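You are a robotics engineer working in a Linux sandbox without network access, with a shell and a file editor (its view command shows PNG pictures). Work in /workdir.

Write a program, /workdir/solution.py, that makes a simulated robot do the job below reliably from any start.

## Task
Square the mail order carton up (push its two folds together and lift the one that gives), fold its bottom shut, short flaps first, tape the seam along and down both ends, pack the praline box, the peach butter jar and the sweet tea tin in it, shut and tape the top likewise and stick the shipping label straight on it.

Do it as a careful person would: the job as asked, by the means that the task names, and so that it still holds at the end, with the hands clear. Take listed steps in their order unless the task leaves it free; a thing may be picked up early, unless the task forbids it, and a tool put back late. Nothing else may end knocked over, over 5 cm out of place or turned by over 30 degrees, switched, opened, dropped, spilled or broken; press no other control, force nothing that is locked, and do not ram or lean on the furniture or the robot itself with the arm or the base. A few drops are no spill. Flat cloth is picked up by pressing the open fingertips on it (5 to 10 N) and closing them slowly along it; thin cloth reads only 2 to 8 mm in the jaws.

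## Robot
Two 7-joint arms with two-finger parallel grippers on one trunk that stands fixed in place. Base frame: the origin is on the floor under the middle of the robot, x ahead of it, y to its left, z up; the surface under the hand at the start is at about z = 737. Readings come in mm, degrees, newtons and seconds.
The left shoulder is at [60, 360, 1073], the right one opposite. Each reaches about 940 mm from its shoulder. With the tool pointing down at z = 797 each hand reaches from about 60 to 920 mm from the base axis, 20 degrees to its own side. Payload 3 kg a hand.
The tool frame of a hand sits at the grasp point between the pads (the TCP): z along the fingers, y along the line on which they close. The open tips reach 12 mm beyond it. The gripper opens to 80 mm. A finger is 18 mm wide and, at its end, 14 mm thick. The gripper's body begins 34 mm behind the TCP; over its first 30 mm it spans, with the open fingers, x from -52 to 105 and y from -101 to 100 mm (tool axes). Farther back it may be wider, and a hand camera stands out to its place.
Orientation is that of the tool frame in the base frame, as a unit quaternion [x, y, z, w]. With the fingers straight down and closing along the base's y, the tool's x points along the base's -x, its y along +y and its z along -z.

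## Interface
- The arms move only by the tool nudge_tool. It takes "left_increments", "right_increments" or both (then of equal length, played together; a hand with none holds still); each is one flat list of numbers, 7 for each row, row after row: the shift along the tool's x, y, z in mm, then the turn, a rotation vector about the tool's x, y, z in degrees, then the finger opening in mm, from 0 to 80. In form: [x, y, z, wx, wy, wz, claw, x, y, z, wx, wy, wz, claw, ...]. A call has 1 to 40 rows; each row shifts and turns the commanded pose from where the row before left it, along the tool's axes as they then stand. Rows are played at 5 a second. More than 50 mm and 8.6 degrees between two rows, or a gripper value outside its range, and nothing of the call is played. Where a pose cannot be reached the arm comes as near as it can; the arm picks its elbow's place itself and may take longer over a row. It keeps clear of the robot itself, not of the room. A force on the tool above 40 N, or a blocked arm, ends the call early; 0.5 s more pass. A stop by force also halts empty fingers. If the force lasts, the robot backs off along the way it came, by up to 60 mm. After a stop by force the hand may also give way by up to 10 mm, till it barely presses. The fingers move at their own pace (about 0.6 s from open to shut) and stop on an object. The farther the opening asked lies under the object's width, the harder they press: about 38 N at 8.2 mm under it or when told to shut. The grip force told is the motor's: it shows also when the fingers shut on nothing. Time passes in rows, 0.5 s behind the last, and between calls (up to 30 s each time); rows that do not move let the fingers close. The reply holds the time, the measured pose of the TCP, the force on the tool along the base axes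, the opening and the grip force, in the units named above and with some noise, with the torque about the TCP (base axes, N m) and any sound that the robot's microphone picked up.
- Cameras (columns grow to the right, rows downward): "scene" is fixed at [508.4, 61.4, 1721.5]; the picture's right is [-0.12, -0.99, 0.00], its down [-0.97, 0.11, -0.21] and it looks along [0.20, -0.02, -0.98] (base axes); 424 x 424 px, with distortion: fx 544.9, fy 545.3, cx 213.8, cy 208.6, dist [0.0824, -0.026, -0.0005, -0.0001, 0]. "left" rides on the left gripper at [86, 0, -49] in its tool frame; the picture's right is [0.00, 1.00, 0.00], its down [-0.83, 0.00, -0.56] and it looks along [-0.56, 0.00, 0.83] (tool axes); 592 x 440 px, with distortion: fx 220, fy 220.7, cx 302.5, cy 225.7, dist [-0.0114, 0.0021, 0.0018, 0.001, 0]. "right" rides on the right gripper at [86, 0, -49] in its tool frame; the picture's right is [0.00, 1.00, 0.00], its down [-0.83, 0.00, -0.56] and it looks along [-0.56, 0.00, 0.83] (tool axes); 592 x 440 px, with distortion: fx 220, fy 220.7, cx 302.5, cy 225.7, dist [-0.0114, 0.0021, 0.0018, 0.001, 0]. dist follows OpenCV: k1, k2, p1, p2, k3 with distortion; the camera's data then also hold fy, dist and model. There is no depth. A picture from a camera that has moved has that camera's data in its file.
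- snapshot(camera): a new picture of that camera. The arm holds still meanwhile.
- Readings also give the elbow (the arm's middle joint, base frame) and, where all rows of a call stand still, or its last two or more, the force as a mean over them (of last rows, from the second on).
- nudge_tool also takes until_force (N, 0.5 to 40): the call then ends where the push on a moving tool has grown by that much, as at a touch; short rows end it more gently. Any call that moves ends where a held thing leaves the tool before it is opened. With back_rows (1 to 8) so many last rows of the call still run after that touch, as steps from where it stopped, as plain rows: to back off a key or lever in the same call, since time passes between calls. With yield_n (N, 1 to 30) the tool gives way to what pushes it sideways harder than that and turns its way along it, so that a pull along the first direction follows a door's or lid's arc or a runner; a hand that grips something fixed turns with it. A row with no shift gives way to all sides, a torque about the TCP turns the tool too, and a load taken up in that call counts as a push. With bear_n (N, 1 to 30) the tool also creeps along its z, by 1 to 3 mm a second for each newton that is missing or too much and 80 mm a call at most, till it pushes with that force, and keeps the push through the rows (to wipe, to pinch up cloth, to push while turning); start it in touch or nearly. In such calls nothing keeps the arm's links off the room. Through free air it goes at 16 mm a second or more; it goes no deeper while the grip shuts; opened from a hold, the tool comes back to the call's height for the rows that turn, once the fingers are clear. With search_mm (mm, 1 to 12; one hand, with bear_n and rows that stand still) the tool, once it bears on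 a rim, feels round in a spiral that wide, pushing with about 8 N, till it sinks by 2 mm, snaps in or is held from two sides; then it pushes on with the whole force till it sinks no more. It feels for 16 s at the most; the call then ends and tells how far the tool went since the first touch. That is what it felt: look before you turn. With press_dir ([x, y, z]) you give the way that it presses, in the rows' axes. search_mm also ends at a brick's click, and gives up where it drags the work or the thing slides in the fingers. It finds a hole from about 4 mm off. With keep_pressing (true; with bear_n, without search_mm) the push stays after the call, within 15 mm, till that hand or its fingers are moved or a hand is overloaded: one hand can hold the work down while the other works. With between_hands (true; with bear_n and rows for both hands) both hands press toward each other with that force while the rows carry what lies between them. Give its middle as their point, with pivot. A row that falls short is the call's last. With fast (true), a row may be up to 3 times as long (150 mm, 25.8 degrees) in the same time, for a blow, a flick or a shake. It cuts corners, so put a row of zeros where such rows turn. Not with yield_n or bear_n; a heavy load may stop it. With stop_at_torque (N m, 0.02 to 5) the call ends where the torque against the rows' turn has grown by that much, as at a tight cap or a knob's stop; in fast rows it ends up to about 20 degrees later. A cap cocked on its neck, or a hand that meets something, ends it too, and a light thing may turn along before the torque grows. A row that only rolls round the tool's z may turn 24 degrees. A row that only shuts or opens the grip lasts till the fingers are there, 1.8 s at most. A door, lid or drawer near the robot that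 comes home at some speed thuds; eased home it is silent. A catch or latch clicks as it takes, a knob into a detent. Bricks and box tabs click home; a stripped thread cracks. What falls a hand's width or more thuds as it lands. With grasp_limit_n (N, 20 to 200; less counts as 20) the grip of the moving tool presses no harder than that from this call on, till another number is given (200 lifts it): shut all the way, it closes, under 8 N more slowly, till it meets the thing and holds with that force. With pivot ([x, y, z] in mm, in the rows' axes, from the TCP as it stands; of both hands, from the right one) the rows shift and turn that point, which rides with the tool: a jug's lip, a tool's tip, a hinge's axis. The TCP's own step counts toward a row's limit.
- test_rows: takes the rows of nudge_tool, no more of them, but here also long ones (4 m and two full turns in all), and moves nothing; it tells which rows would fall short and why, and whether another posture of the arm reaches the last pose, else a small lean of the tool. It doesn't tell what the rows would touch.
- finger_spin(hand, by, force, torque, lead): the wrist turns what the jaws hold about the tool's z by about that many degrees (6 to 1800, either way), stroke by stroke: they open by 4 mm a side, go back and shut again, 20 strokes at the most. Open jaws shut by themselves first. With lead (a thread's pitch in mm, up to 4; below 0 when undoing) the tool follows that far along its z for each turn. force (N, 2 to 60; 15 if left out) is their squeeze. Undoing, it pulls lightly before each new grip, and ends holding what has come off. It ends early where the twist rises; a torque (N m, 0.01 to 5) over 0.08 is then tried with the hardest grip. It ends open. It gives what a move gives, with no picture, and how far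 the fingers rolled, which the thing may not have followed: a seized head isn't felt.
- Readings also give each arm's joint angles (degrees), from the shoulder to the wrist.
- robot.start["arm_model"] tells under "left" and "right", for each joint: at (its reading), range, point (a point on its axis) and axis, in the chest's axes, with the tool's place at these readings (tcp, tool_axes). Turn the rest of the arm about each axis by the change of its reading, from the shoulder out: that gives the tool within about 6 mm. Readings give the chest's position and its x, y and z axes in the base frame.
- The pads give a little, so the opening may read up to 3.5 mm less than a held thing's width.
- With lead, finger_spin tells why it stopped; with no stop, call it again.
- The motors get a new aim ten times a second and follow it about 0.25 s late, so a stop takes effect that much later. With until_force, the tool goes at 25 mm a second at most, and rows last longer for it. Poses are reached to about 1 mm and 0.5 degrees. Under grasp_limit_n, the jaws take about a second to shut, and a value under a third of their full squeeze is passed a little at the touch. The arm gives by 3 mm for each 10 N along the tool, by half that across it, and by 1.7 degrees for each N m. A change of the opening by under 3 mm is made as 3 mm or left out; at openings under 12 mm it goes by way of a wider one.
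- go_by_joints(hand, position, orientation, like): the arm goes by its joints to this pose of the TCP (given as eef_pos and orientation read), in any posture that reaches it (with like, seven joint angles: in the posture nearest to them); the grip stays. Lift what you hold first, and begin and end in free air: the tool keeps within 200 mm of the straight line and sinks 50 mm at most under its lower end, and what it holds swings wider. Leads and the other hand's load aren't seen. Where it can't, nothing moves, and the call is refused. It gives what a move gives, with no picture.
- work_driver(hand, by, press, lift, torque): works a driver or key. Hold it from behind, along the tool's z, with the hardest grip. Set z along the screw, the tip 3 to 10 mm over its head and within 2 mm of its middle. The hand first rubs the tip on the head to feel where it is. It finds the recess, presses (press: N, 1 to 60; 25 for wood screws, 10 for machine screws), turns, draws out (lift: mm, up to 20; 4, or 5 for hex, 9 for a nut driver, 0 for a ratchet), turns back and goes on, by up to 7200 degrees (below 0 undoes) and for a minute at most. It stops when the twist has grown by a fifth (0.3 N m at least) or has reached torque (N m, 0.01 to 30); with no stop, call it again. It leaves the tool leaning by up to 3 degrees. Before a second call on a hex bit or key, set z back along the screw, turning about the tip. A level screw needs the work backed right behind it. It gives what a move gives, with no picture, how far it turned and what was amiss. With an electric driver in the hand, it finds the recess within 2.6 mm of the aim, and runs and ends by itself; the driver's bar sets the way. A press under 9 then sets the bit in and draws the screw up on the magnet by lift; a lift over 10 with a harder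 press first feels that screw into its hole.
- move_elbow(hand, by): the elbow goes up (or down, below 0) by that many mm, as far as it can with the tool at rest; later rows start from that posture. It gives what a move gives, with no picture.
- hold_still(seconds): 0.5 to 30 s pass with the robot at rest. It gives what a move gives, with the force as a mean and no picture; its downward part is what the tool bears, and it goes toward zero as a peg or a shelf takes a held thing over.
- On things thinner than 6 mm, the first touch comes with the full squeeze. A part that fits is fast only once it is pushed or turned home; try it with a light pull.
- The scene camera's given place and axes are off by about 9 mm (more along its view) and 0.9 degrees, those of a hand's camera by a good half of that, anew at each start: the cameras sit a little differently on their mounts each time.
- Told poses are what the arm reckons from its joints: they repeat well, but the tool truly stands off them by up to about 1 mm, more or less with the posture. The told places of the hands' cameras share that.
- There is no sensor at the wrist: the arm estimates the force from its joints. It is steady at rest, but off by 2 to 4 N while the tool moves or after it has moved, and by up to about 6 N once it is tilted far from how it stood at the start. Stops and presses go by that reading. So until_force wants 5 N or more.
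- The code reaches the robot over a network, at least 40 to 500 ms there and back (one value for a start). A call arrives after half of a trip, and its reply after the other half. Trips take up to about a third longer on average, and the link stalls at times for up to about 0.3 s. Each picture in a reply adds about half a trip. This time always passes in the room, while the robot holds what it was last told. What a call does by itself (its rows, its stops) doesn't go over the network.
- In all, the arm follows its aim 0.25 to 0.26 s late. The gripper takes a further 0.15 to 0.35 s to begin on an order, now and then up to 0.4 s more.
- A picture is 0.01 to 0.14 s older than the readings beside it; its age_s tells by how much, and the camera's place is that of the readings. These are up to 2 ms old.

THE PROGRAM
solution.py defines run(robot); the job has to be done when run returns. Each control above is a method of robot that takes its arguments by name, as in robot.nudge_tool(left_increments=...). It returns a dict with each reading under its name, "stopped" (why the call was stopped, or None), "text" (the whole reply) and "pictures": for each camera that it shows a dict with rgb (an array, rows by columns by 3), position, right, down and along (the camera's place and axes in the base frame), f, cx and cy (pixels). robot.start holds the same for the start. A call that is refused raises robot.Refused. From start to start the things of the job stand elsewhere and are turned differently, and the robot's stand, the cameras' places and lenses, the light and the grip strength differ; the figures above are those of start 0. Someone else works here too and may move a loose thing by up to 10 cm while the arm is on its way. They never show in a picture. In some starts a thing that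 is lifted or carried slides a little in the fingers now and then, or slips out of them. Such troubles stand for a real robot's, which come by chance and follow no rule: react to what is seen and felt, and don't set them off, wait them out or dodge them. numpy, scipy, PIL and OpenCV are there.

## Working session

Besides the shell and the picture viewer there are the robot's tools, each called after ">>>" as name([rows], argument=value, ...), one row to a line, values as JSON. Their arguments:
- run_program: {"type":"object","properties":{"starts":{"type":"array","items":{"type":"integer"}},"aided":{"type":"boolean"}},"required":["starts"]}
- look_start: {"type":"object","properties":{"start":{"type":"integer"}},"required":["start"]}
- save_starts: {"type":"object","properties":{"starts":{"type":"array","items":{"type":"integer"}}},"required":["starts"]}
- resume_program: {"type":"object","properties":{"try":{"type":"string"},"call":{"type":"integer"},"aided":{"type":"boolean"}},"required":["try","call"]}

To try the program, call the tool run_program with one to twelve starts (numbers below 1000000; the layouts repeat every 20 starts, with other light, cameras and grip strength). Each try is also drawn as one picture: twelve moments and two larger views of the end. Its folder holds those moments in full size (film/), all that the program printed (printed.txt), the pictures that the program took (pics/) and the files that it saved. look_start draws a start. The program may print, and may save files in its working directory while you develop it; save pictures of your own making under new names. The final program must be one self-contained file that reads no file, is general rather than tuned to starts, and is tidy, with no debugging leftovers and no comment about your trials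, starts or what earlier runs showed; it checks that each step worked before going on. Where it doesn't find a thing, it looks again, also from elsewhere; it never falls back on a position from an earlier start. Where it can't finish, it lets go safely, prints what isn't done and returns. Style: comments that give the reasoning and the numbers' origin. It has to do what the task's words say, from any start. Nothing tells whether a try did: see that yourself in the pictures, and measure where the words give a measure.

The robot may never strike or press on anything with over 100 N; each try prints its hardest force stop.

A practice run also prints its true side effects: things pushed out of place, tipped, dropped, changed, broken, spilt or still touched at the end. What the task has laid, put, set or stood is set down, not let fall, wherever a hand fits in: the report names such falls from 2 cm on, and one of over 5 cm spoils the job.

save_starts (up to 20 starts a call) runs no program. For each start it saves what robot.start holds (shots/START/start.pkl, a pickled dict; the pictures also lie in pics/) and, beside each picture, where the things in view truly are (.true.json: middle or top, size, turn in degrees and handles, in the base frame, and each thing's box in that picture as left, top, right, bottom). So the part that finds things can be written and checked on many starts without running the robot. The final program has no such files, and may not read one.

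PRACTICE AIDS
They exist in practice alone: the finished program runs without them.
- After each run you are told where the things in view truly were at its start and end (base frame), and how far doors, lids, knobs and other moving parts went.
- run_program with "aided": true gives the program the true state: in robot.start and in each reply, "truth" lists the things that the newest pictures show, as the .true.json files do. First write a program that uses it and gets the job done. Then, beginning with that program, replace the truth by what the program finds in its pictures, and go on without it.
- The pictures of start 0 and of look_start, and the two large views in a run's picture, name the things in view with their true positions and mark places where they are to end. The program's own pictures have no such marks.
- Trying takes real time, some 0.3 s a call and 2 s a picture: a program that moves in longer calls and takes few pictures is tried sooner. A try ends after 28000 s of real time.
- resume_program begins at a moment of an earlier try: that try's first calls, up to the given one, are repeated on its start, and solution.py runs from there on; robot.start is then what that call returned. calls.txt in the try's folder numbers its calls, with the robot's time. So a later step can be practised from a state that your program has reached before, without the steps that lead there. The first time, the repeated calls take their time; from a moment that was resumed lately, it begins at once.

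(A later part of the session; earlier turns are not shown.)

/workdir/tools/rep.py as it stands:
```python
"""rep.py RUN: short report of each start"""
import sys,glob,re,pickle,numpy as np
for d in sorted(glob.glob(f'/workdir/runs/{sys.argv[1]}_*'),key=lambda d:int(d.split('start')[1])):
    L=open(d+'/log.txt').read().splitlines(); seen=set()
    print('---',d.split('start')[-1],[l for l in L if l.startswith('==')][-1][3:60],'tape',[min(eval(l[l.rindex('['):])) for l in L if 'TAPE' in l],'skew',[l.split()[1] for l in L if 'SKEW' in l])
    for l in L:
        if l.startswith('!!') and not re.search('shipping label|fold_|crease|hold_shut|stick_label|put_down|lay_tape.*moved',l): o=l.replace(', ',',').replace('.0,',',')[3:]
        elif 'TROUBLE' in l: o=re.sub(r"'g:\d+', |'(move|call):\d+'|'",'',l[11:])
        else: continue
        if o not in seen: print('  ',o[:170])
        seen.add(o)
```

>>> run_program(starts=[100,102,105,106,110,111,113,115,118,119], aided=true)

```text
start 100: the program ran to its end; ended at 1060 s after 561 calls; force stops 0; side effects: none; picture: runs/062_start100/film.png
truly, at the start (base frame, mm): mail order carton middle [734.0, 2.0, 733.0], turned -108.0 degrees; praline box middle [664.0, 274.0, 751.0], turned -36.0 degrees; mail order carton inside top [691.0, 16.0, 804.0], turned -108.0 degrees; peach butter jar middle [596.0, -358.0, 764.0], turned -73.0 degrees; sweet tea tin middle [669.0, 162.0, 764.0], turned 84.0 degrees; shipping label middle [783.0, 249.0, 806.0], turned -105.0 degrees; mail order carton right bottom flap middle [604.0, -135.0, 735.0], turned to -0.0 degrees (shut 90.0, open 0.0); mail order carton back bottom flap middle [609.0, -105.0, 741.0], turned to 0.0 degrees (shut 90.0,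 open 0.0); mail order carton right wall middle [682.0, -160.0, 735.0], turned to 2.0 degrees (shut 90.0, open 0.0); mail order carton back wall middle [691.0, -131.0, 741.0], turned to 178.0 degrees (shut 90.0, open 0.0); mail order carton back top flap middle [774.0, -157.0, 741.0], turned to 0.0 degrees (shut 90.0, open 0.0); red tape gun middle [757.0, -391.0, 760.0], turned 30.0 degrees; mail order carton front bottom flap middle [651.0, 28.0, 733.0], turned to 0.0 degrees (shut 90.0, open 0.0); mail order carton left bottom flap middle [664.0, 56.0, 739.0], turned to 0.0 degrees (shut 90.0, open 0.0); label feeder middle [813.0, 241.0, 768.0], turned -105.0 degrees; mail order carton left wall middle [743.0, 31.0, 739.0], turned to 2.0 degrees (shut 90.0, open 0.0)
truly, at the end (base frame, mm): mail order carton middle [652.0, -78.0, 783.0], turned 173.0 degrees; shipping label middle [657.0, -36.0, 836.0], turned -96.0 degrees; mail order carton front top flap middle [656.0, -43.0, 834.0], turned to 90.3 degrees (shut 90.0, open 0.0); mail order carton back top flap middle [664.0, 29.0, 834.0], turned to 90.3 degrees (shut 90.0, open 0.0); mail order carton right top flap middle [594.0, 1.0, 830.0], turned to 89.9 degrees (shut 90.0, open 0.0); mail order carton left top flap middle [726.0, -15.0, 830.0], turned to 89.9 degrees (shut 90.0, open 0.0); mail order carton back wall middle [668.0, 65.0, 783.0], turned to 90.2 degrees (shut 90.0, open 0.0); mail order carton right wall middle [559.0, 5.0, 783.0], turned to 89.8 degrees (shut 90.0, open 0.0); mail order carton left wall middle [761.0, -19.0, 783.0], turned to 89.8 degrees (shut 90.0, open 0.0); label feeder middle [813.0, 241.0, 768.0], turned -105.0 degrees; red tape gun middle [757.0, -391.0, 760.0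], turned 30.0 degrees
truly, parts that move: mail order carton right bottom flap turns from 90 (shut) to 0 (open) degrees: -0 at the start, -0 to 99.7 on the way, 89.7 at the end; mail order carton back bottom flap turns from 90 (shut) to 0 (open) degrees: 0 at the start, -1.4 to 90.3 on the way, 90 at the end; mail order carton right wall turns from 90 (shut) to 0 (open) degrees: 2 at the start, 2 to 135 on the way, 89.8 at the end; mail order carton back wall turns from 90 (shut) to 0 (open) degrees: 178 at the start, 45 to 178 on the way, 90.2 at the end; mail order carton back top flap turns from 90 (shut) to 0 (open) degrees: 0 at the start, -115.5 to 90.5 on the way, 90.3 at the end; mail order carton front bottom flap turns from 90 (shut) to 0 (open) degrees: 0 at the start, -1.5 to 90.3 on the way, 90 at the end; mail order carton left bottom flap turns from 90 (shut) to 0 (open) degrees: 0 at the start, 0 to 101.7 on the way, 89.7 at the end; mail order carton left wall turns from 90 (shut) to 0 (open) degrees: 2 at the start, 2 to 135 on the way, 89.8 at the end

start 102: the program ran to its end; ended at 1210 s after 601 calls; force stops 1, the hardest at 40 N; side effects: none; picture: runs/062_start102/film.png
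truly, at the start (base frame, mm): mail order carton middle [701.0, 49.0, 736.0], turned -100.0 degrees; praline box middle [691.0, 300.0, 754.0], turned -85.0 degrees; mail order carton inside top [657.0, 57.0, 808.0], turned -100.0 degrees; peach butter jar middle [626.0, -241.0, 768.0], turned -58.0 degrees; sweet tea tin middle [908.0, 158.0, 768.0], turned -66.0 degrees; shipping label middle [835.0, 303.0, 810.0], turned -77.0 degrees; mail order carton back bottom flap middle [591.0, -73.0, 745.0], turned to 0.0 degrees (shut 90.0, open 0.0); mail order carton back wall middle [676.0, -88.0, 745.0], turned to 178.0 degrees (shut 90.0, open 0.0); mail order carton front bottom flap middle [616.0, 65.0, 736.0], turned to 0.0 degrees (shut 90.0, open 0.0); mail order carton back top flap middle [760.0, -104.0, 745.0], turned to 0.0 degrees (shut 90.0, open 0.0); mail order carton left bottom flap middle [625.0, 94.0, 743.0], turned to 0.0 degrees (shut 90.0, open 0.0); label feeder middle [865.0, 310.0, 772.0], turned -77.0 degrees; mail order carton left wall middle [706.0, 79.0, 743.0], turned to 2.0 degrees (shut 90.0, open 0.0); mail order carton front top flap middle [786.0, 34.0, 736.0], turned to 0.0 degrees (shut 90.0, open 0.0); mail order carton left top flap middle [787.0, 64.0, 743.0], turned to 0.0 degrees (shut 90.0, open 0.0)
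truly, at the end (base frame, mm): mail order carton middle [659.0, -62.0, 787.0], turned 175.0 degrees; shipping label middle [659.0, -23.0, 839.0], turned -95.0 degrees; mail order carton front top flap middle [662.0, -27.0, 837.0], turned to 90.2 degrees (shut 90.0, open 0.0); mail order carton back top flap middle [668.0, 45.0, 837.0], turned to 90.3 degrees (shut 90.0, open 0.0); mail order carton right top flap middle [599.0, 15.0, 834.0], turned to 90.0 degrees (shut 90.0, open 0.0); mail order carton back wall middle [671.0, 81.0, 787.0], turned to 90.1 degrees (shut 90.0, open 0.0); mail order carton left top flap middle [731.0, 3.0, 834.0], turned to 89.9 degrees (shut 90.0, open 0.0); mail order carton right wall middle [564.0, 19.0, 787.0], turned to 89.9 degrees (shut 90.0, open 0.0); mail order carton left wall middle [766.0, 0.0, 787.0], turned to 89.9 degrees (shut 90.0, open 0.0); label feeder middle [865.0, 310.0, 772.0], turned -77.0 degrees; red tape gun middle [859.0, -312.0, 763.0], turned -8.0 degrees
truly, parts that move: mail order carton back bottom flap turns from 90 (shut) to 0 (open) degrees: 0 at the start, -1.5 to 90.3 on the way, 90 at the end; mail order carton back wall turns from 90 (shut) to 0 (open) degrees: 178 at the start, 45 to 178 on the way, 90.1 at the end; mail order carton front bottom flap turns from 90 (shut) to 0 (open) degrees: 0 at the start, -1.1 to 90.3 on the way, 90 at the end; mail order carton back top flap turns from 90 (shut) to 0 (open) degrees: 0 at the start, -114.6 to 90.5 on the way, 90.3 at the end; mail order carton left bottom flap turns from 90 (shut) to 0 (open) degrees: 0 at the start, 0 to 102.5 on the way, 89.7 at the end; mail order carton left wall turns from 90 (shut) to 0 (open) degrees: 2 at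 the start, 2 to 135 on the way, 89.9 at the end; mail order carton front top flap turns from 90 (shut) to 0 (open) degrees: 0 at the start, -116.1 to 90.3 on the way, 90.2 at the end; mail order carton left top flap turns from 90 (shut) to 0 (open) degrees: 0 at the start, -8.6 to 101.4 on the way, 89.9 at the end
Trying to open the carton: stopped in row 21 (right hand): the force on the tool passed its limit at 40 N (the readings are from after the stop); the commanded pose is now the measured one.

start 105: the program ran to its end; ended at 1035 s after 519 calls; force stops 0; side effects: none; picture: runs/062_start105/film.png
truly, at the start (base frame, mm): mail order carton middle [658.0, 35.0, 748.0], turned -88.0 degrees; praline box middle [711.0, 241.0, 766.0], turned -26.0 degrees; mail order carton inside top [614.0, 33.0, 819.0], turned -88.0 degrees; peach butter jar middle [675.0, -259.0, 779.0], turned -88.0 degrees; sweet tea tin middle [605.0, 257.0, 779.0], turned 162.0 degrees; shipping label middle [815.0, 241.0, 821.0], turned -84.0 degrees; mail order carton back bottom flap middle [578.0, -108.0, 756.0], turned to 0.0 degrees (shut 90.0, open 0.0); mail order carton back wall middle [664.0, -105.0, 756.0], turned to 178.0 degrees (shut 90.0, open 0.0); mail order carton front bottom flap middle [572.0, 32.0, 748.0], turned to 0.0 degrees (shut 90.0, open 0.0); mail order carton left bottom flap middle [574.0, 62.0, 754.0], turned to 0.0 degrees (shut 90.0, open 0.0); mail order carton left wall middle [657.0, 65.0, 754.0], turned to 2.0 degrees (shut 90.0, open 0.0); mail order carton back top flap middle [750.0, -101.0, 756.0], turned to 0.0 degrees (shut 90.0, open 0.0); mail order carton front top flap middle [744.0, 39.0, 748.0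], turned to 0.0 degrees (shut 90.0, open 0.0); mail order carton left top flap middle [739.0, 69.0, 754.0], turned to 0.0 degrees (shut 90.0, open 0.0); red tape gun middle [730.0, -347.0, 775.0], turned 14.0 degrees
truly, at the end (base frame, mm): mail order carton middle [635.0, -54.0, 798.0], turned 180.0 degrees; shipping label middle [634.0, -13.0, 851.0], turned -91.0 degrees; mail order carton front top flap middle [636.0, -18.0, 849.0], turned to 90.3 degrees (shut 90.0, open 0.0); mail order carton back top flap middle [636.0, 54.0, 849.0], turned to 90.3 degrees (shut 90.0, open 0.0); mail order carton right top flap middle [570.0, 18.0, 845.0], turned to 89.9 degrees (shut 90.0, open 0.0); mail order carton back wall middle [636.0, 90.0, 798.0], turned to 90.1 degrees (shut 90.0, open 0.0); mail order carton left top flap middle [702.0, 17.0, 845.0], turned to 89.9 degrees (shut 90.0, open 0.0); mail order carton right wall middle [534.0, 19.0, 798.0], turned to 89.9 degrees (shut 90.0, open 0.0); mail order carton left wall middle [738.0, 17.0, 798.0], turned to 89.9 degrees (shut 90.0, open 0.0); label feeder middle [846.0, 245.0, 783.0], turned -84.0 degrees; red tape gun middle [732.0, -347.0, 775.0], turned 14.0 degrees
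truly, parts that move: mail order carton back bottom flap turns from 90 (shut) to 0 (open) degrees: 0 at the start, -1.4 to 90.3 on the way, 90 at the end; mail order carton back wall turns from 90 (shut) to 0 (open) degrees: 178 at the start, 45 to 178 on the way, 90.1 at the end; mail order carton front bottom flap turns from 90 (shut) to 0 (open) degrees: 0 at the start, -0.7 to 90.3 on the way, 90 at the end; mail order carton left bottom flap turns from 90 (shut) to 0 (open) degrees: 0 at the start, 0 to 99.8 on the way, 89.7 at the end; mail order carton left wall turns from 90 (shut) to 0 (open) degrees: 2 at the start, 2 to 135 on the way, 89.9 at the end; mail order carton back top flap turns from 90 (shut) to 0 (open) degrees: 0 at the start, -114.3 to 90.4 on the way, 90.3 at the end; mail order carton front top flap turns from 90 (shut) to 0 (open) degrees: 0 at the start, -113.9 to 90.3 on the way, 90.3 at the end; mail order carton left top flap turns from 90 (shut) to 0 (open) degrees: 0 at the start, -9.3 to 99.5 on the way, 89.9 at the end

start 106: the program ran to its end; ended at 1092 s after 548 calls; force stops 0; side effects: none; picture: runs/062_start106/film.png
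truly, at the start (base frame, mm): mail order carton middle [690.0, -88.0, 734.0], turned -108.0 degrees; praline box middle [727.0, 209.0, 752.0], turned -144.0 degrees; mail order carton inside top [647.0, -74.0, 806.0], turned -108.0 degrees; peach butter jar middle [555.0, -423.0, 766.0], turned -94.0 degrees; sweet tea tin middle [622.0, 118.0, 766.0], turned -64.0 degrees; shipping label middle [834.0, 131.0, 808.0], turned -92.0 degrees; mail order carton back wall middle [646.0, -221.0, 743.0], turned to 178.0 degrees (shut 90.0, open 0.0); mail order carton right bottom flap middle [558.0, -224.0, 737.0], turned to -0.0 degrees (shut 90.0, open 0.0); mail order carton back top flap middle [728.0, -248.0, 743.0], turned to 0.0 degrees (shut 90.0, open 0.0); mail order carton back bottom flap middle [564.0, -194.0, 743.0], turned to 0.0 degrees (shut 90.0, open 0.0); mail order carton left bottom flap middle [621.0, -34.0, 741.0], turned to 0.0 degrees (shut 90.0, open 0.0); red tape gun middle [774.0, -472.0, 761.0], turned -3.0 degrees; mail order carton front bottom flap middle [608.0, -61.0, 734.0], turned to 0.0 degrees (shut 90.0, open 0.0); label feeder middle [865.0, 130.0, 770.0], turned -92.0 degrees; mail order carton left wall middle [699.0, -59.0, 741.0], turned to 2.0 degrees (shut 90.0, open 0.0); mail order carton front top flap middle [772.0, -115.0, 734.0], turned to 0.0 degrees (shut 90.0, open 0.0)
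truly, at the end (base frame, mm): mail order carton middle [628.0, -132.0, 785.0], turned 175.0 degrees; shipping label middle [626.0, -92.0, 837.0], turned -95.0 degrees; mail order carton front top flap middle [631.0, -96.0, 835.0], turned to 90.3 degrees (shut 90.0, open 0.0); mail order carton back top flap middle [636.0, -24.0, 835.0], turned to 90.3 degrees (shut 90.0, open 0.0); mail order carton right top flap middle [567.0, -55.0, 832.0], turned to 89.9 degrees (shut 90.0, open 0.0); mail order carton back wall middle [639.0, 12.0, 785.0], turned to 90.2 degrees (shut 90.0, open 0.0); mail order carton left top flap middle [699.0, -65.0, 832.0], turned to 89.9 degrees (shut 90.0, open 0.0); mail order carton right wall middle [532.0, -52.0, 785.0], turned to 89.8 degrees (shut 90.0, open 0.0); mail order carton left wall middle [735.0, -68.0, 785.0], turned to 89.8 degrees (shut 90.0, open 0.0); label feeder middle [865.0, 130.0, 770.0], turned -92.0 degrees; red tape gun middle [776.0, -470.0, 761.0], turned -3.0 degrees
truly, parts that move: mail order carton back wall turns from 90 (shut) to 0 (open) degrees: 178 at the start, 45.5 to 178 on the way, 90.2 at the end; mail order carton right bottom flap turns from 90 (shut) to 0 (open) degrees: -0 at the start, -0 to 98.1 on the way, 89.7 at the end; mail order carton back top flap turns from 90 (shut) to 0 (open) degrees: 0 at the start, -113.9 to 90.4 on the way, 90.3 at the end; mail order carton back bottom flap turns from 90 (shut) to 0 (open) degrees: 0 at the start, -2.1 to 90.3 on the way, 90 at the end; mail order carton left bottom flap turns from 90 (shut) to 0 (open) degrees: 0 at the start, 0 to 100 on the way, 89.7 at the end; mail order carton front bottom flap turns from 90 (shut) to 0 (open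) degrees: 0 at the start, -1.5 to 90.3 on the way, 90 at the end; mail order carton left wall turns from 90 (shut) to 0 (open) degrees: 2 at the start, 2 to 134.5 on the way, 89.8 at the end; mail order carton front top flap turns from 90 (shut) to 0 (open) degrees: 0 at the start, -113.7 to 90.3 on the way, 90.3 at the end

start 110: the program ran to its end; ended at 1151 s after 532 calls; force stops 0; side effects: none; picture: runs/062_start110/film.png
truly, at the start (base frame, mm): mail order carton middle [674.0, -92.0, 750.0], turned -72.0 degrees; praline box middle [744.0, 168.0, 768.0], turned 96.0 degrees; mail order carton inside top [632.0, -106.0, 821.0], turned -72.0 degrees; peach butter jar middle [615.0, -373.0, 781.0], turned -83.0 degrees; sweet tea tin middle [658.0, 138.0, 781.0], turned -104.0 degrees; shipping label middle [845.0, 151.0, 823.0], turned -103.0 degrees; mail order carton back bottom flap middle [636.0, -252.0, 758.0], turned to 0.0 degrees (shut 90.0, open 0.0); mail order carton back wall middle [718.0, -225.0, 758.0], turned to 178.0 degrees (shut 90.0, open 0.0); mail order carton front bottom flap middle [592.0, -119.0, 750.0], turned to 0.0 degrees (shut 90.0, open 0.0); mail order carton left bottom flap middle [586.0, -89.0, 756.0], turned to 0.0 degrees (shut 90.0, open 0.0); red tape gun middle [699.0, -491.0, 777.0], turned 6.0 degrees; mail order carton left wall middle [665.0, -63.0, 756.0], turned to 2.0 degrees (shut 90.0, open 0.0); mail order carton back top flap middle [800.0, -197.0, 758.0], turned to 0.0 degrees (shut 90.0, open 0.0); mail order carton front top flap middle [756.0, -65.0, 750.0], turned to 0.0 degrees (shut 90.0, open 0.0); mail order carton left top flap middle [743.0, -37.0, 756.0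], turned to 0.0 degrees (shut 90.0, open 0.0)
truly, at the end (base frame, mm): mail order carton middle [624.0, -122.0, 800.0], turned 173.0 degrees; shipping label middle [626.0, -83.0, 853.0], turned -98.0 degrees; mail order carton front top flap middle [629.0, -87.0, 851.0], turned to 90.2 degrees (shut 90.0, open 0.0); mail order carton back top flap middle [637.0, -15.0, 851.0], turned to 90.3 degrees (shut 90.0, open 0.0); mail order carton right top flap middle [567.0, -42.0, 847.0], turned to 89.9 degrees (shut 90.0, open 0.0); mail order carton back wall middle [642.0, 21.0, 800.0], turned to 90.2 degrees (shut 90.0, open 0.0); mail order carton left top flap middle [699.0, -59.0, 847.0], turned to 89.9 degrees (shut 90.0, open 0.0); mail order carton right wall middle [532.0, -38.0, 800.0], turned to 89.8 degrees (shut 90.0, open 0.0); mail order carton left wall middle [734.0, -63.0, 800.0], turned to 89.8 degrees (shut 90.0, open 0.0); label feeder middle [875.0, 144.0, 785.0], turned -103.0 degrees; red tape gun middle [700.0, -488.0, 777.0], turned 4.0 degrees
truly, parts that move: mail order carton back bottom flap turns from 90 (shut) to 0 (open) degrees: 0 at the start, -1.6 to 90.3 on the way, 90 at the end; mail order carton back wall turns from 90 (shut) to 0 (open) degrees: 178 at the start, 45 to 178 on the way, 90.2 at the end; mail order carton front bottom flap turns from 90 (shut) to 0 (open) degrees: 0 at the start, -1.2 to 90.3 on the way, 90 at the end; mail order carton left bottom flap turns from 90 (shut) to 0 (open) degrees: 0 at the start, 0 to 101.6 on the way, 89.7 at the end; mail order carton left wall turns from 90 (shut) to 0 (open) degrees: 2 at the start, 2 to 135 on the way, 89.8 at the end; mail order carton back top flap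 turns from 90 (shut) to 0 (open) degrees: 0 at the start, -115.9 to 90.4 on the way, 90.3 at the end; mail order carton front top flap turns from 90 (shut) to 0 (open) degrees: 0 at the start, -114.6 to 90.3 on the way, 90.2 at the end; mail order carton left top flap turns from 90 (shut) to 0 (open) degrees: 0 at the start, -8 to 99.2 on the way, 89.9 at the end

start 111: the program ran to its end; ended at 1070 s after 535 calls; force stops 0; side effects: none; picture: runs/062_start111/film.png
truly, at the start (base frame, mm): mail order carton middle [681.0, 27.0, 743.0], turned -93.0 degrees; praline box middle [756.0, 266.0, 761.0], turned 66.0 degrees; mail order carton inside top [636.0, 30.0, 815.0], turned -93.0 degrees; peach butter jar middle [665.0, -250.0, 774.0], turned -52.0 degrees; sweet tea tin middle [643.0, 231.0, 775.0], turned 11.0 degrees; shipping label middle [870.0, 201.0, 816.0], turned -121.0 degrees; mail order carton back bottom flap middle [586.0, -107.0, 752.0], turned to 0.0 degrees (shut 90.0, open 0.0); mail order carton back wall middle [673.0, -112.0, 752.0], turned to 178.0 degrees (shut 90.0, open 0.0); mail order carton front bottom flap middle [595.0, 32.0, 743.0], turned to 0.0 degrees (shut 90.0, open 0.0); mail order carton left bottom flap middle [600.0, 62.0, 749.0], turned to 0.0 degrees (shut 90.0, open 0.0); mail order carton back top flap middle [759.0, -117.0, 752.0], turned to 0.0 degrees (shut 90.0, open 0.0); mail order carton left wall middle [683.0, 57.0, 749.0], turned to 2.0 degrees (shut 90.0, open 0.0); mail order carton front top flap middle [767.0, 22.0, 743.0], turned to 0.0 degrees (shut 90.0, open 0.0); mail order carton left top flap middle [765.0, 53.0, 749.0], turned to 0.0 degrees (shut 90.0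, open 0.0); label feeder middle [897.0, 185.0, 779.0], turned -121.0 degrees; red tape gun middle [760.0, -376.0, 770.0], turned 7.0 degrees
truly, at the end (base frame, mm): mail order carton middle [650.0, -88.0, 794.0], turned 173.0 degrees; shipping label middle [650.0, -48.0, 847.0], turned -97.0 degrees; mail order carton front top flap middle [655.0, -52.0, 844.0], turned to 90.3 degrees (shut 90.0, open 0.0); mail order carton back top flap middle [663.0, 20.0, 844.0], turned to 90.3 degrees (shut 90.0, open 0.0); mail order carton right top flap middle [593.0, -8.0, 840.0], turned to 89.9 degrees (shut 90.0, open 0.0); mail order carton back wall middle [668.0, 55.0, 794.0], turned to 90.3 degrees (shut 90.0, open 0.0); mail order carton left top flap middle [725.0, -25.0, 840.0], turned to 89.9 degrees (shut 90.0, open 0.0); mail order carton right wall middle [558.0, -4.0, 794.0], turned to 89.7 degrees (shut 90.0, open 0.0); mail order carton left wall middle [760.0, -29.0, 794.0], turned to 89.7 degrees (shut 90.0, open 0.0); red tape gun middle [761.0, -374.0, 770.0], turned 7.0 degrees; label feeder middle [897.0, 185.0, 779.0], turned -121.0 degrees
truly, parts that move: mail order carton back bottom flap turns from 90 (shut) to 0 (open) degrees: 0 at the start, -1.5 to 90.3 on the way, 90 at the end; mail order carton back wall turns from 90 (shut) to 0 (open) degrees: 178 at the start, 45 to 178 on the way, 90.3 at the end; mail order carton front bottom flap turns from 90 (shut) to 0 (open) degrees: 0 at the start, -0.5 to 90.3 on the way, 90 at the end; mail order carton left bottom flap turns from 90 (shut) to 0 (open) degrees: 0 at the start, 0 to 102.3 on the way, 89.7 at the end; mail order carton back top flap turns from 90 (shut) to 0 (open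) degrees: 0 at the start, -113.7 to 90.4 on the way, 90.3 at the end; mail order carton left wall turns from 90 (shut) to 0 (open) degrees: 2 at the start, 2 to 135 on the way, 89.7 at the end; mail order carton front top flap turns from 90 (shut) to 0 (open) degrees: 0 at the start, -115.5 to 90.3 on the way, 90.3 at the end; mail order carton left top flap turns from 90 (shut) to 0 (open) degrees: 0 at the start, -5.9 to 99.7 on the way, 89.9 at the end

start 113: the program ran to its end; ended at 542 s after 293 calls; force stops 0; side effects: none; picture: runs/062_start113/film.png
truly, at the start (base frame, mm): mail order carton middle [726.0, 58.0, 737.0], turned -94.0 degrees; praline box middle [707.0, 234.0, 755.0], turned 137.0 degrees; mail order carton inside top [681.0, 61.0, 809.0], turned -94.0 degrees; peach butter jar middle [619.0, -255.0, 768.0], turned -84.0 degrees; sweet tea tin middle [666.0, 349.0, 769.0], turned -101.0 degrees; shipping label middle [849.0, 255.0, 810.0], turned -94.0 degrees; mail order carton back bottom flap middle [630.0, -75.0, 746.0], turned to 0.0 degrees (shut 90.0, open 0.0); mail order carton front bottom flap middle [640.0, 64.0, 737.0], turned to 0.0 degrees (shut 90.0, open 0.0); mail order carton back wall middle [716.0, -81.0, 746.0], turned to 178.0 degrees (shut 90.0, open 0.0); mail order carton left bottom flap middle [645.0, 94.0, 743.0], turned to 0.0 degrees (shut 90.0, open 0.0); mail order carton left wall middle [728.0, 88.0, 743.0], turned to 2.0 degrees (shut 90.0, open 0.0); mail order carton back top flap middle [802.0, -87.0, 746.0], turned to 0.0 degrees (shut 90.0, open 0.0); label feeder middle [880.0, 253.0, 773.0], turned -94.0 degrees; mail order carton front top flap middle [812.0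, 52.0, 737.0], turned to 0.0 degrees (shut 90.0, open 0.0)
truly, at the end (base frame, mm): mail order carton middle [646.0, -47.0, 857.0], turned -10.0 degrees; praline box middle [734.0, 397.0, 755.0], turned 137.0 degrees; mail order carton inside top [659.0, 23.0, 901.0], turned -10.0 degrees; peach butter jar middle [605.0, -423.0, 768.0], turned -84.0 degrees; sweet tea tin middle [666.0, 349.0, 769.0], turned -101.0 degrees; shipping label middle [849.0, 255.0, 810.0], turned -94.0 degrees; mail order carton front bottom flap middle [651.0, -20.0, 930.0], turned to 51.8 degrees (shut 90.0, open 0.0); mail order carton back bottom flap middle [667.0, 67.0, 930.0], turned to 51.7 degrees (shut 90.0, open 0.0); mail order carton left bottom flap middle [594.0, 35.0, 906.0], turned to 87.0 degrees (shut 90.0, open 0.0); mail order carton back wall middle [672.0, 94.0, 857.0], turned to 90.2 degrees (shut 90.0, open 0.0); mail order carton left wall middle [559.0, 41.0, 857.0], turned to 89.8 degrees (shut 90.0, open 0.0); mail order carton right bottom flap middle [724.0, 12.0, 906.0], turned to 87.0 degrees (shut 90.0, open 0.0); mail order carton front top flap middle [646.0, -47.0, 771.0], turned to 1.1 degrees (shut 90.0, open 0.0); mail order carton back top flap middle [672.0, 93.0, 771.0], turned to 1.3 degrees (shut 90.0, open 0.0); mail order carton left top flap middle [559.0, 41.0, 774.0], turned to 0.3 degrees (shut 90.0, open 0.0); mail order carton right top flap middle [760.0, 5.0, 774.0], turned to -0.6 degrees (shut 90.0, open 0.0)
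truly, parts that move: mail order carton back bottom flap turns from 90 (shut) to 0 (open) degrees: 0 at the start, -1.5 to 90.3 on the way, 51.7 at the end; mail order carton front bottom flap turns from 90 (shut) to 0 (open) degrees: 0 at the start, -3.1 to 90.3 on the way, 51.8 at the end; mail order carton back wall turns from 90 (shut) to 0 (open) degrees: 178 at the start, 45 to 178 on the way, 90.2 at the end; mail order carton left bottom flap turns from 90 (shut) to 0 (open) degrees: 0 at the start, 0 to 101.8 on the way, 87 at the end; mail order carton left wall turns from 90 (shut) to 0 (open) degrees: 2 at the start, 2 to 135 on the way, 89.8 at the end; mail order carton back top flap turns from 90 (shut) to 0 (open) degrees: 0 at the start, -1.2 to 3.2 on the way, 1.3 at the end; mail order carton front top flap turns from 90 (shut) to 0 (open) degrees: 0 at the start, -0.6 to 8.4 on the way, 1.1 at the end; mail order carton left top flap turns from 90 (shut) to 0 (open) degrees: 0 at the start, 0 to 0.3 on the way, 0.3 at the end
Trying to tape the bottom: it has slipped out of the right hand.
Trying to tape the bottom: the tape gun cannot be found.
Trying to tape the bottom: the tape gun cannot be found.
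Trying to tape the bottom: the tape gun cannot be found.

start 115: the program ran to its end; ended at 1070 s after 511 calls; force stops 0; side effects: none; picture: runs/062_start115/film.png
truly, at the start (base frame, mm): mail order carton middle [741.0, 34.0, 739.0], turned -94.0 degrees; praline box middle [756.0, 222.0, 757.0], turned 118.0 degrees; mail order carton inside top [697.0, 37.0, 811.0], turned -94.0 degrees; peach butter jar middle [735.0, -243.0, 770.0], turned -81.0 degrees; sweet tea tin middle [748.0, 338.0, 771.0], turned -155.0 degrees; shipping label middle [847.0, 235.0, 812.0], turned -89.0 degrees; mail order carton back bottom flap middle [646.0, -100.0, 748.0], turned to 0.0 degrees (shut 90.0, open 0.0); mail order carton back wall middle [732.0, -105.0, 748.0], turned to 178.0 degrees (shut 90.0, open 0.0); mail order carton back top flap middle [818.0, -111.0, 748.0], turned to 0.0 degrees (shut 90.0, open 0.0); mail order carton front bottom flap middle [655.0, 40.0, 739.0], turned to 0.0 degrees (shut 90.0, open 0.0); mail order carton left bottom flap middle [661.0, 69.0, 745.0], turned to 0.0 degrees (shut 90.0, open 0.0); mail order carton left wall middle [743.0, 64.0, 745.0], turned to 2.0 degrees (shut 90.0, open 0.0); red tape gun middle [909.0, -361.0, 766.0], turned 8.0 degrees; mail order carton front top flap middle [827.0, 29.0, 739.0], turned to 0.0 degrees (shut 90.0, open 0.0); mail order carton left top flap middle [825.0, 59.0, 745.0], turned to 0.0 degrees (shut 90.0, open 0.0)
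truly, at the end (base frame, mm): mail order carton middle [702.0, -89.0, 790.0], turned 171.0 degrees; shipping label middle [706.0, -49.0, 842.0], turned -99.0 degrees; mail order carton front top flap middle [708.0, -54.0, 840.0], turned to 90.3 degrees (shut 90.0, open 0.0); mail order carton back top flap middle [720.0, 17.0, 840.0], turned to 90.3 degrees (shut 90.0, open 0.0); mail order carton right top flap middle [649.0, -7.0, 836.0], turned to 89.9 degrees (shut 90.0, open 0.0); mail order carton left top flap middle [779.0, -29.0, 837.0], turned to 89.9 degrees (shut 90.0, open 0.0); mail order carton back wall middle [726.0, 53.0, 790.0], turned to 90.2 degrees (shut 90.0, open 0.0); mail order carton right wall middle [613.0, -2.0, 790.0], turned to 89.8 degrees (shut 90.0, open 0.0); mail order carton left wall middle [814.0, -35.0, 790.0], turned to 89.8 degrees (shut 90.0, open 0.0); label feeder middle [878.0, 235.0, 775.0], turned -89.0 degrees; red tape gun middle [911.0, -360.0, 766.0], turned 8.0 degrees
truly, parts that move: mail order carton back bottom flap turns from 90 (shut) to 0 (open) degrees: 0 at the start, -1.5 to 90.3 on the way, 90 at the end; mail order carton back wall turns from 90 (shut) to 0 (open) degrees: 178 at the start, 46.1 to 178 on the way, 90.2 at the end; mail order carton back top flap turns from 90 (shut) to 0 (open) degrees: 0 at the start, -113.5 to 90.4 on the way, 90.3 at the end; mail order carton front bottom flap turns from 90 (shut) to 0 (open) degrees: 0 at the start, -0.4 to 90.3 on the way, 90 at the end; mail order carton left bottom flap turns from 90 (shut) to 0 (open) degrees: 0 at the start, 0 to 102.7 on the way, 89.7 at the end; mail order carton left wall turns from 90 (shut) to 0 (open) degrees: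 2 at the start, 2 to 133.9 on the way, 89.8 at the end; mail order carton front top flap turns from 90 (shut) to 0 (open) degrees: 0 at the start, -114.2 to 90.3 on the way, 90.3 at the end; mail order carton left top flap turns from 90 (shut) to 0 (open) degrees: 0 at the start, -1.8 to 99.1 on the way, 89.9 at the end

start 118: the program ran to its end; ended at 1080 s after 544 calls; force stops 0; side effects: none; picture: runs/062_start118/film.png
truly, at the start (base frame, mm): mail order carton middle [724.0, -72.0, 733.0], turned -82.0 degrees; praline box middle [696.0, 199.0, 751.0], turned 112.0 degrees; mail order carton inside top [680.0, -78.0, 804.0], turned -82.0 degrees; peach butter jar middle [605.0, -316.0, 764.0], turned -113.0 degrees; sweet tea tin middle [866.0, 63.0, 764.0], turned 40.0 degrees; shipping label middle [833.0, 190.0, 806.0], turned -104.0 degrees; mail order carton back bottom flap middle [659.0, -223.0, 742.0], turned to 0.0 degrees (shut 90.0, open 0.0); mail order carton back wall middle [744.0, -210.0, 742.0], turned to 178.0 degrees (shut 90.0, open 0.0); red tape gun middle [710.0, -413.0, 760.0], turned -6.0 degrees; mail order carton front bottom flap middle [638.0, -84.0, 733.0], turned to 0.0 degrees (shut 90.0, open 0.0); mail order carton back top flap middle [830.0, -197.0, 742.0], turned to 0.0 degrees (shut 90.0, open 0.0); mail order carton left bottom flap middle [638.0, -54.0, 739.0], turned to 0.0 degrees (shut 90.0, open 0.0); mail order carton left wall middle [719.0, -42.0, 739.0], turned to 2.0 degrees (shut 90.0, open 0.0); mail order carton front top flap middle [809.0, -59.0, 733.0], turned to 0.0 degrees (shut 90.0, open 0.0); mail order carton left top flap middle [801.0, -30.0, 739.0], turned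 to 0.0 degrees (shut 90.0, open 0.0)
truly, at the end (base frame, mm): mail order carton middle [621.0, -86.0, 783.0], turned 170.0 degrees; shipping label middle [627.0, -47.0, 836.0], turned -100.0 degrees; mail order carton front top flap middle [627.0, -51.0, 834.0], turned to 90.2 degrees (shut 90.0, open 0.0); mail order carton back top flap middle [639.0, 20.0, 834.0], turned to 90.3 degrees (shut 90.0, open 0.0); mail order carton right top flap middle [568.0, -4.0, 830.0], turned to 89.9 degrees (shut 90.0, open 0.0); mail order carton left top flap middle [698.0, -27.0, 830.0], turned to 89.9 degrees (shut 90.0, open 0.0); mail order carton back wall middle [645.0, 55.0, 783.0], turned to 90.1 degrees (shut 90.0, open 0.0); mail order carton right wall middle [533.0, 2.0, 783.0], turned to 89.9 degrees (shut 90.0, open 0.0); mail order carton left wall middle [734.0, -32.0, 783.0], turned to 89.9 degrees (shut 90.0, open 0.0); label feeder middle [863.0, 183.0, 768.0], turned -104.0 degrees; red tape gun middle [710.0, -411.0, 760.0], turned -6.0 degrees
truly, parts that move: mail order carton back bottom flap turns from 90 (shut) to 0 (open) degrees: 0 at the start, -1.5 to 90.3 on the way, 90 at the end; mail order carton back wall turns from 90 (shut) to 0 (open) degrees: 178 at the start, 45 to 178 on the way, 90.1 at the end; mail order carton front bottom flap turns from 90 (shut) to 0 (open) degrees: 0 at the start, -1.4 to 90.3 on the way, 90 at the end; mail order carton back top flap turns from 90 (shut) to 0 (open) degrees: 0 at the start, -114.5 to 90.5 on the way, 90.3 at the end; mail order carton left bottom flap turns from 90 (shut) to 0 (open) degrees: 0 at the start, 0 to 100.9 on the way, 89.7 at the end; mail order carton left wall turns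 from 90 (shut) to 0 (open) degrees: 2 at the start, 2 to 135 on the way, 89.9 at the end; mail order carton front top flap turns from 90 (shut) to 0 (open) degrees: 0 at the start, -115.9 to 90.3 on the way, 90.2 at the end; mail order carton left top flap turns from 90 (shut) to 0 (open) degrees: 0 at the start, -8.8 to 101.4 on the way, 89.9 at the end

start 119: the program ran to its end; ended at 1016 s after 532 calls; force stops 0; side effects: none; picture: runs/062_start119/film.png
truly, at the start (base frame, mm): mail order carton middle [694.0, -4.0, 750.0], turned -70.0 degrees; praline box middle [634.0, 291.0, 769.0], turned -114.0 degrees; mail order carton inside top [652.0, -19.0, 822.0], turned -70.0 degrees; peach butter jar middle [717.0, -314.0, 782.0], turned -81.0 degrees; sweet tea tin middle [651.0, 164.0, 782.0], turned 82.0 degrees; shipping label middle [827.0, 167.0, 824.0], turned -93.0 degrees; mail order carton back bottom flap middle [659.0, -165.0, 759.0], turned to 0.0 degrees (shut 90.0, open 0.0); mail order carton back wall middle [741.0, -136.0, 759.0], turned to 178.0 degrees (shut 90.0, open 0.0); mail order carton front bottom flap middle [612.0, -33.0, 750.0], turned to 0.0 degrees (shut 90.0, open 0.0); mail order carton left bottom flap middle [606.0, -3.0, 757.0], turned to 0.0 degrees (shut 90.0, open 0.0); label feeder middle [858.0, 165.0, 786.0], turned -93.0 degrees; mail order carton left wall middle [683.0, 25.0, 757.0], turned to 2.0 degrees (shut 90.0, open 0.0); mail order carton left top flap middle [761.0, 52.0, 757.0], turned to 0.0 degrees (shut 90.0, open 0.0); mail order carton back top flap middle [822.0, -106.0, 759.0], turned to 0.0 degrees (shut 90.0, open 0.0); mail order carton front top flap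 middle [775.0, 25.0, 750.0], turned to 0.0 degrees (shut 90.0, open 0.0); red tape gun middle [801.0, -441.0, 778.0], turned -1.0 degrees
truly, at the end (base frame, mm): mail order carton middle [654.0, -92.0, 801.0], turned 180.0 degrees; shipping label middle [650.0, -52.0, 854.0], turned -90.0 degrees; mail order carton back top flap middle [654.0, 16.0, 851.0], turned to 90.3 degrees (shut 90.0, open 0.0); mail order carton front top flap middle [654.0, -56.0, 852.0], turned to 90.2 degrees (shut 90.0, open 0.0); mail order carton right top flap middle [588.0, -19.0, 848.0], turned to 89.9 degrees (shut 90.0, open 0.0); mail order carton back wall middle [654.0, 52.0, 801.0], turned to 90.3 degrees (shut 90.0, open 0.0); mail order carton left top flap middle [720.0, -20.0, 848.0], turned to 89.9 degrees (shut 90.0, open 0.0); mail order carton right wall middle [552.0, -19.0, 801.0], turned to 89.7 degrees (shut 90.0, open 0.0); mail order carton left wall middle [756.0, -20.0, 801.0], turned to 89.7 degrees (shut 90.0, open 0.0); label feeder middle [858.0, 165.0, 786.0], turned -93.0 degrees; red tape gun middle [802.0, -440.0, 778.0], turned -1.0 degrees
truly, parts that move: mail order carton back bottom flap turns from 90 (shut) to 0 (open) degrees: 0 at the start, -2.3 to 90.4 on the way, 90 at the end; mail order carton back wall turns from 90 (shut) to 0 (open) degrees: 178 at the start, 46.7 to 178 on the way, 90.3 at the end; mail order carton front bottom flap turns from 90 (shut) to 0 (open) degrees: 0 at the start, -1.5 to 90.3 on the way, 90 at the end; mail order carton left bottom flap turns from 90 (shut) to 0 (open) degrees: 0 at the start, 0 to 101.7 on the way, 89.7 at the end; mail order carton left wall turns from 90 (shut) to 0 (open) degrees: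 2 at the start, 2 to 133.3 on the way, 89.7 at the end; mail order carton left top flap turns from 90 (shut) to 0 (open) degrees: 0 at the start, -9.5 to 100.5 on the way, 89.9 at the end; mail order carton back top flap turns from 90 (shut) to 0 (open) degrees: 0 at the start, -116.4 to 90.5 on the way, 90.3 at the end; mail order carton front top flap turns from 90 (shut) to 0 (open) degrees: 0 at the start, -115.5 to 90.3 on the way, 90.2 at the end
```

```bash
cd /workdir && export OMP_NUM_THREADS=1 && python tools/rep.py 062 2>&1 | tail -80
```

```text
--- 100 DONE tape [0.84, 0.84] skew ['-2.0']
--- 102 DONE tape [0.88, 0.87] skew ['-1.8']
   Trouble(stopped in row 21 (right hand): the force on the tool passed its limit at 40 N (the readings are from after the [open_carton:1277, ]
   489 take_gun:1552 red tape gun in hand [7.4,0.8,25.1] tilt 1
   544 lay_tape:1623 red tape gun in hand [-6.8,-1.3,1.0] tilt 90
--- 105 DONE tape [0.87, 0.88] skew ['-2.0']
--- 106 DONE tape [0.76, 0.8] skew ['-2.4']
--- 110 DONE tape [0.82, 0.84] skew ['-2.2']
   243 lay_tape:1623 red tape gun in hand [-2.9,-2.9,0.4] tilt 90
--- 111 DONE tape [0.85, 0.85] skew ['-3.4']
--- 113 GAVE UP tape the bottom tape [] skew []
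   47 take:1112 praline box moved [-56,25,0.0] tilt 0
   Trouble(it has slipped out of the right hand) [tape:1540, lay_tape:1598, , ]
   Trouble(the tape gun cannot be found) [recover:1042, seek:981]
--- 115 DONE tape [0.79, 0.83] skew ['-1.8']
--- 118 DONE tape [0.81, 0.81] skew ['-1.5']
   251 lay_tape:1623 red tape gun in hand [-3.7,-3.6,-0.1] tilt 90
   252 lay_tape:1626 red tape gun in hand [1.1,3.9,-0.3] tilt 90
   377 pack_good:1692 sweet tea tin in hand [-1.5,0.3,5.7] tilt 13
   487 lay_tape:1623 red tape gun in hand [-2.4,-3.9,-0.2] tilt 90
--- 119 DONE tape [0.89, 0.92] skew ['-1.5']
   27 take:1112 sweet tea tin moved [47,20,0.0] tilt 0
```

```bash
cd /workdir && grep -n -i -E "slip|STAGE|trouble|ROLLER" runs/062_start113/log.txt | head -40; wc -l runs/062_start113/log.txt
```

```text
1:== STAGE 0 survey call 0
21:== STAGE 1 make_room call 20
67:== STAGE 2 open_carton call 72
88:== STAGE 3 square_carton call 94
109:== STAGE 4 stand_carton_up call 114
120:== STAGE 5 see_box call 124
125:== STAGE 6 fold_short_bottom_flaps call 129
145:== STAGE 7 fold_long_bottom_flaps call 150
170:== STAGE 8 tape call 175
193:  ROLLER 40 [-1.5, -0.5] s0.56
195:== TROUBLE Trouble('it has slipped out of the right hand') ['tape:1540', 'lay_tape:1598', 'move:288', 'call:258']
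219:== TROUBLE Trouble('the tape gun cannot be found') ['recover:1042', 'seek:981']
241:== TROUBLE Trouble('the tape gun cannot be found') ['recover:1042', 'seek:981']
263:== TROUBLE Trouble('the tape gun cannot be found') ['recover:1042', 'seek:981']
268 runs/062_start113/log.txt
```

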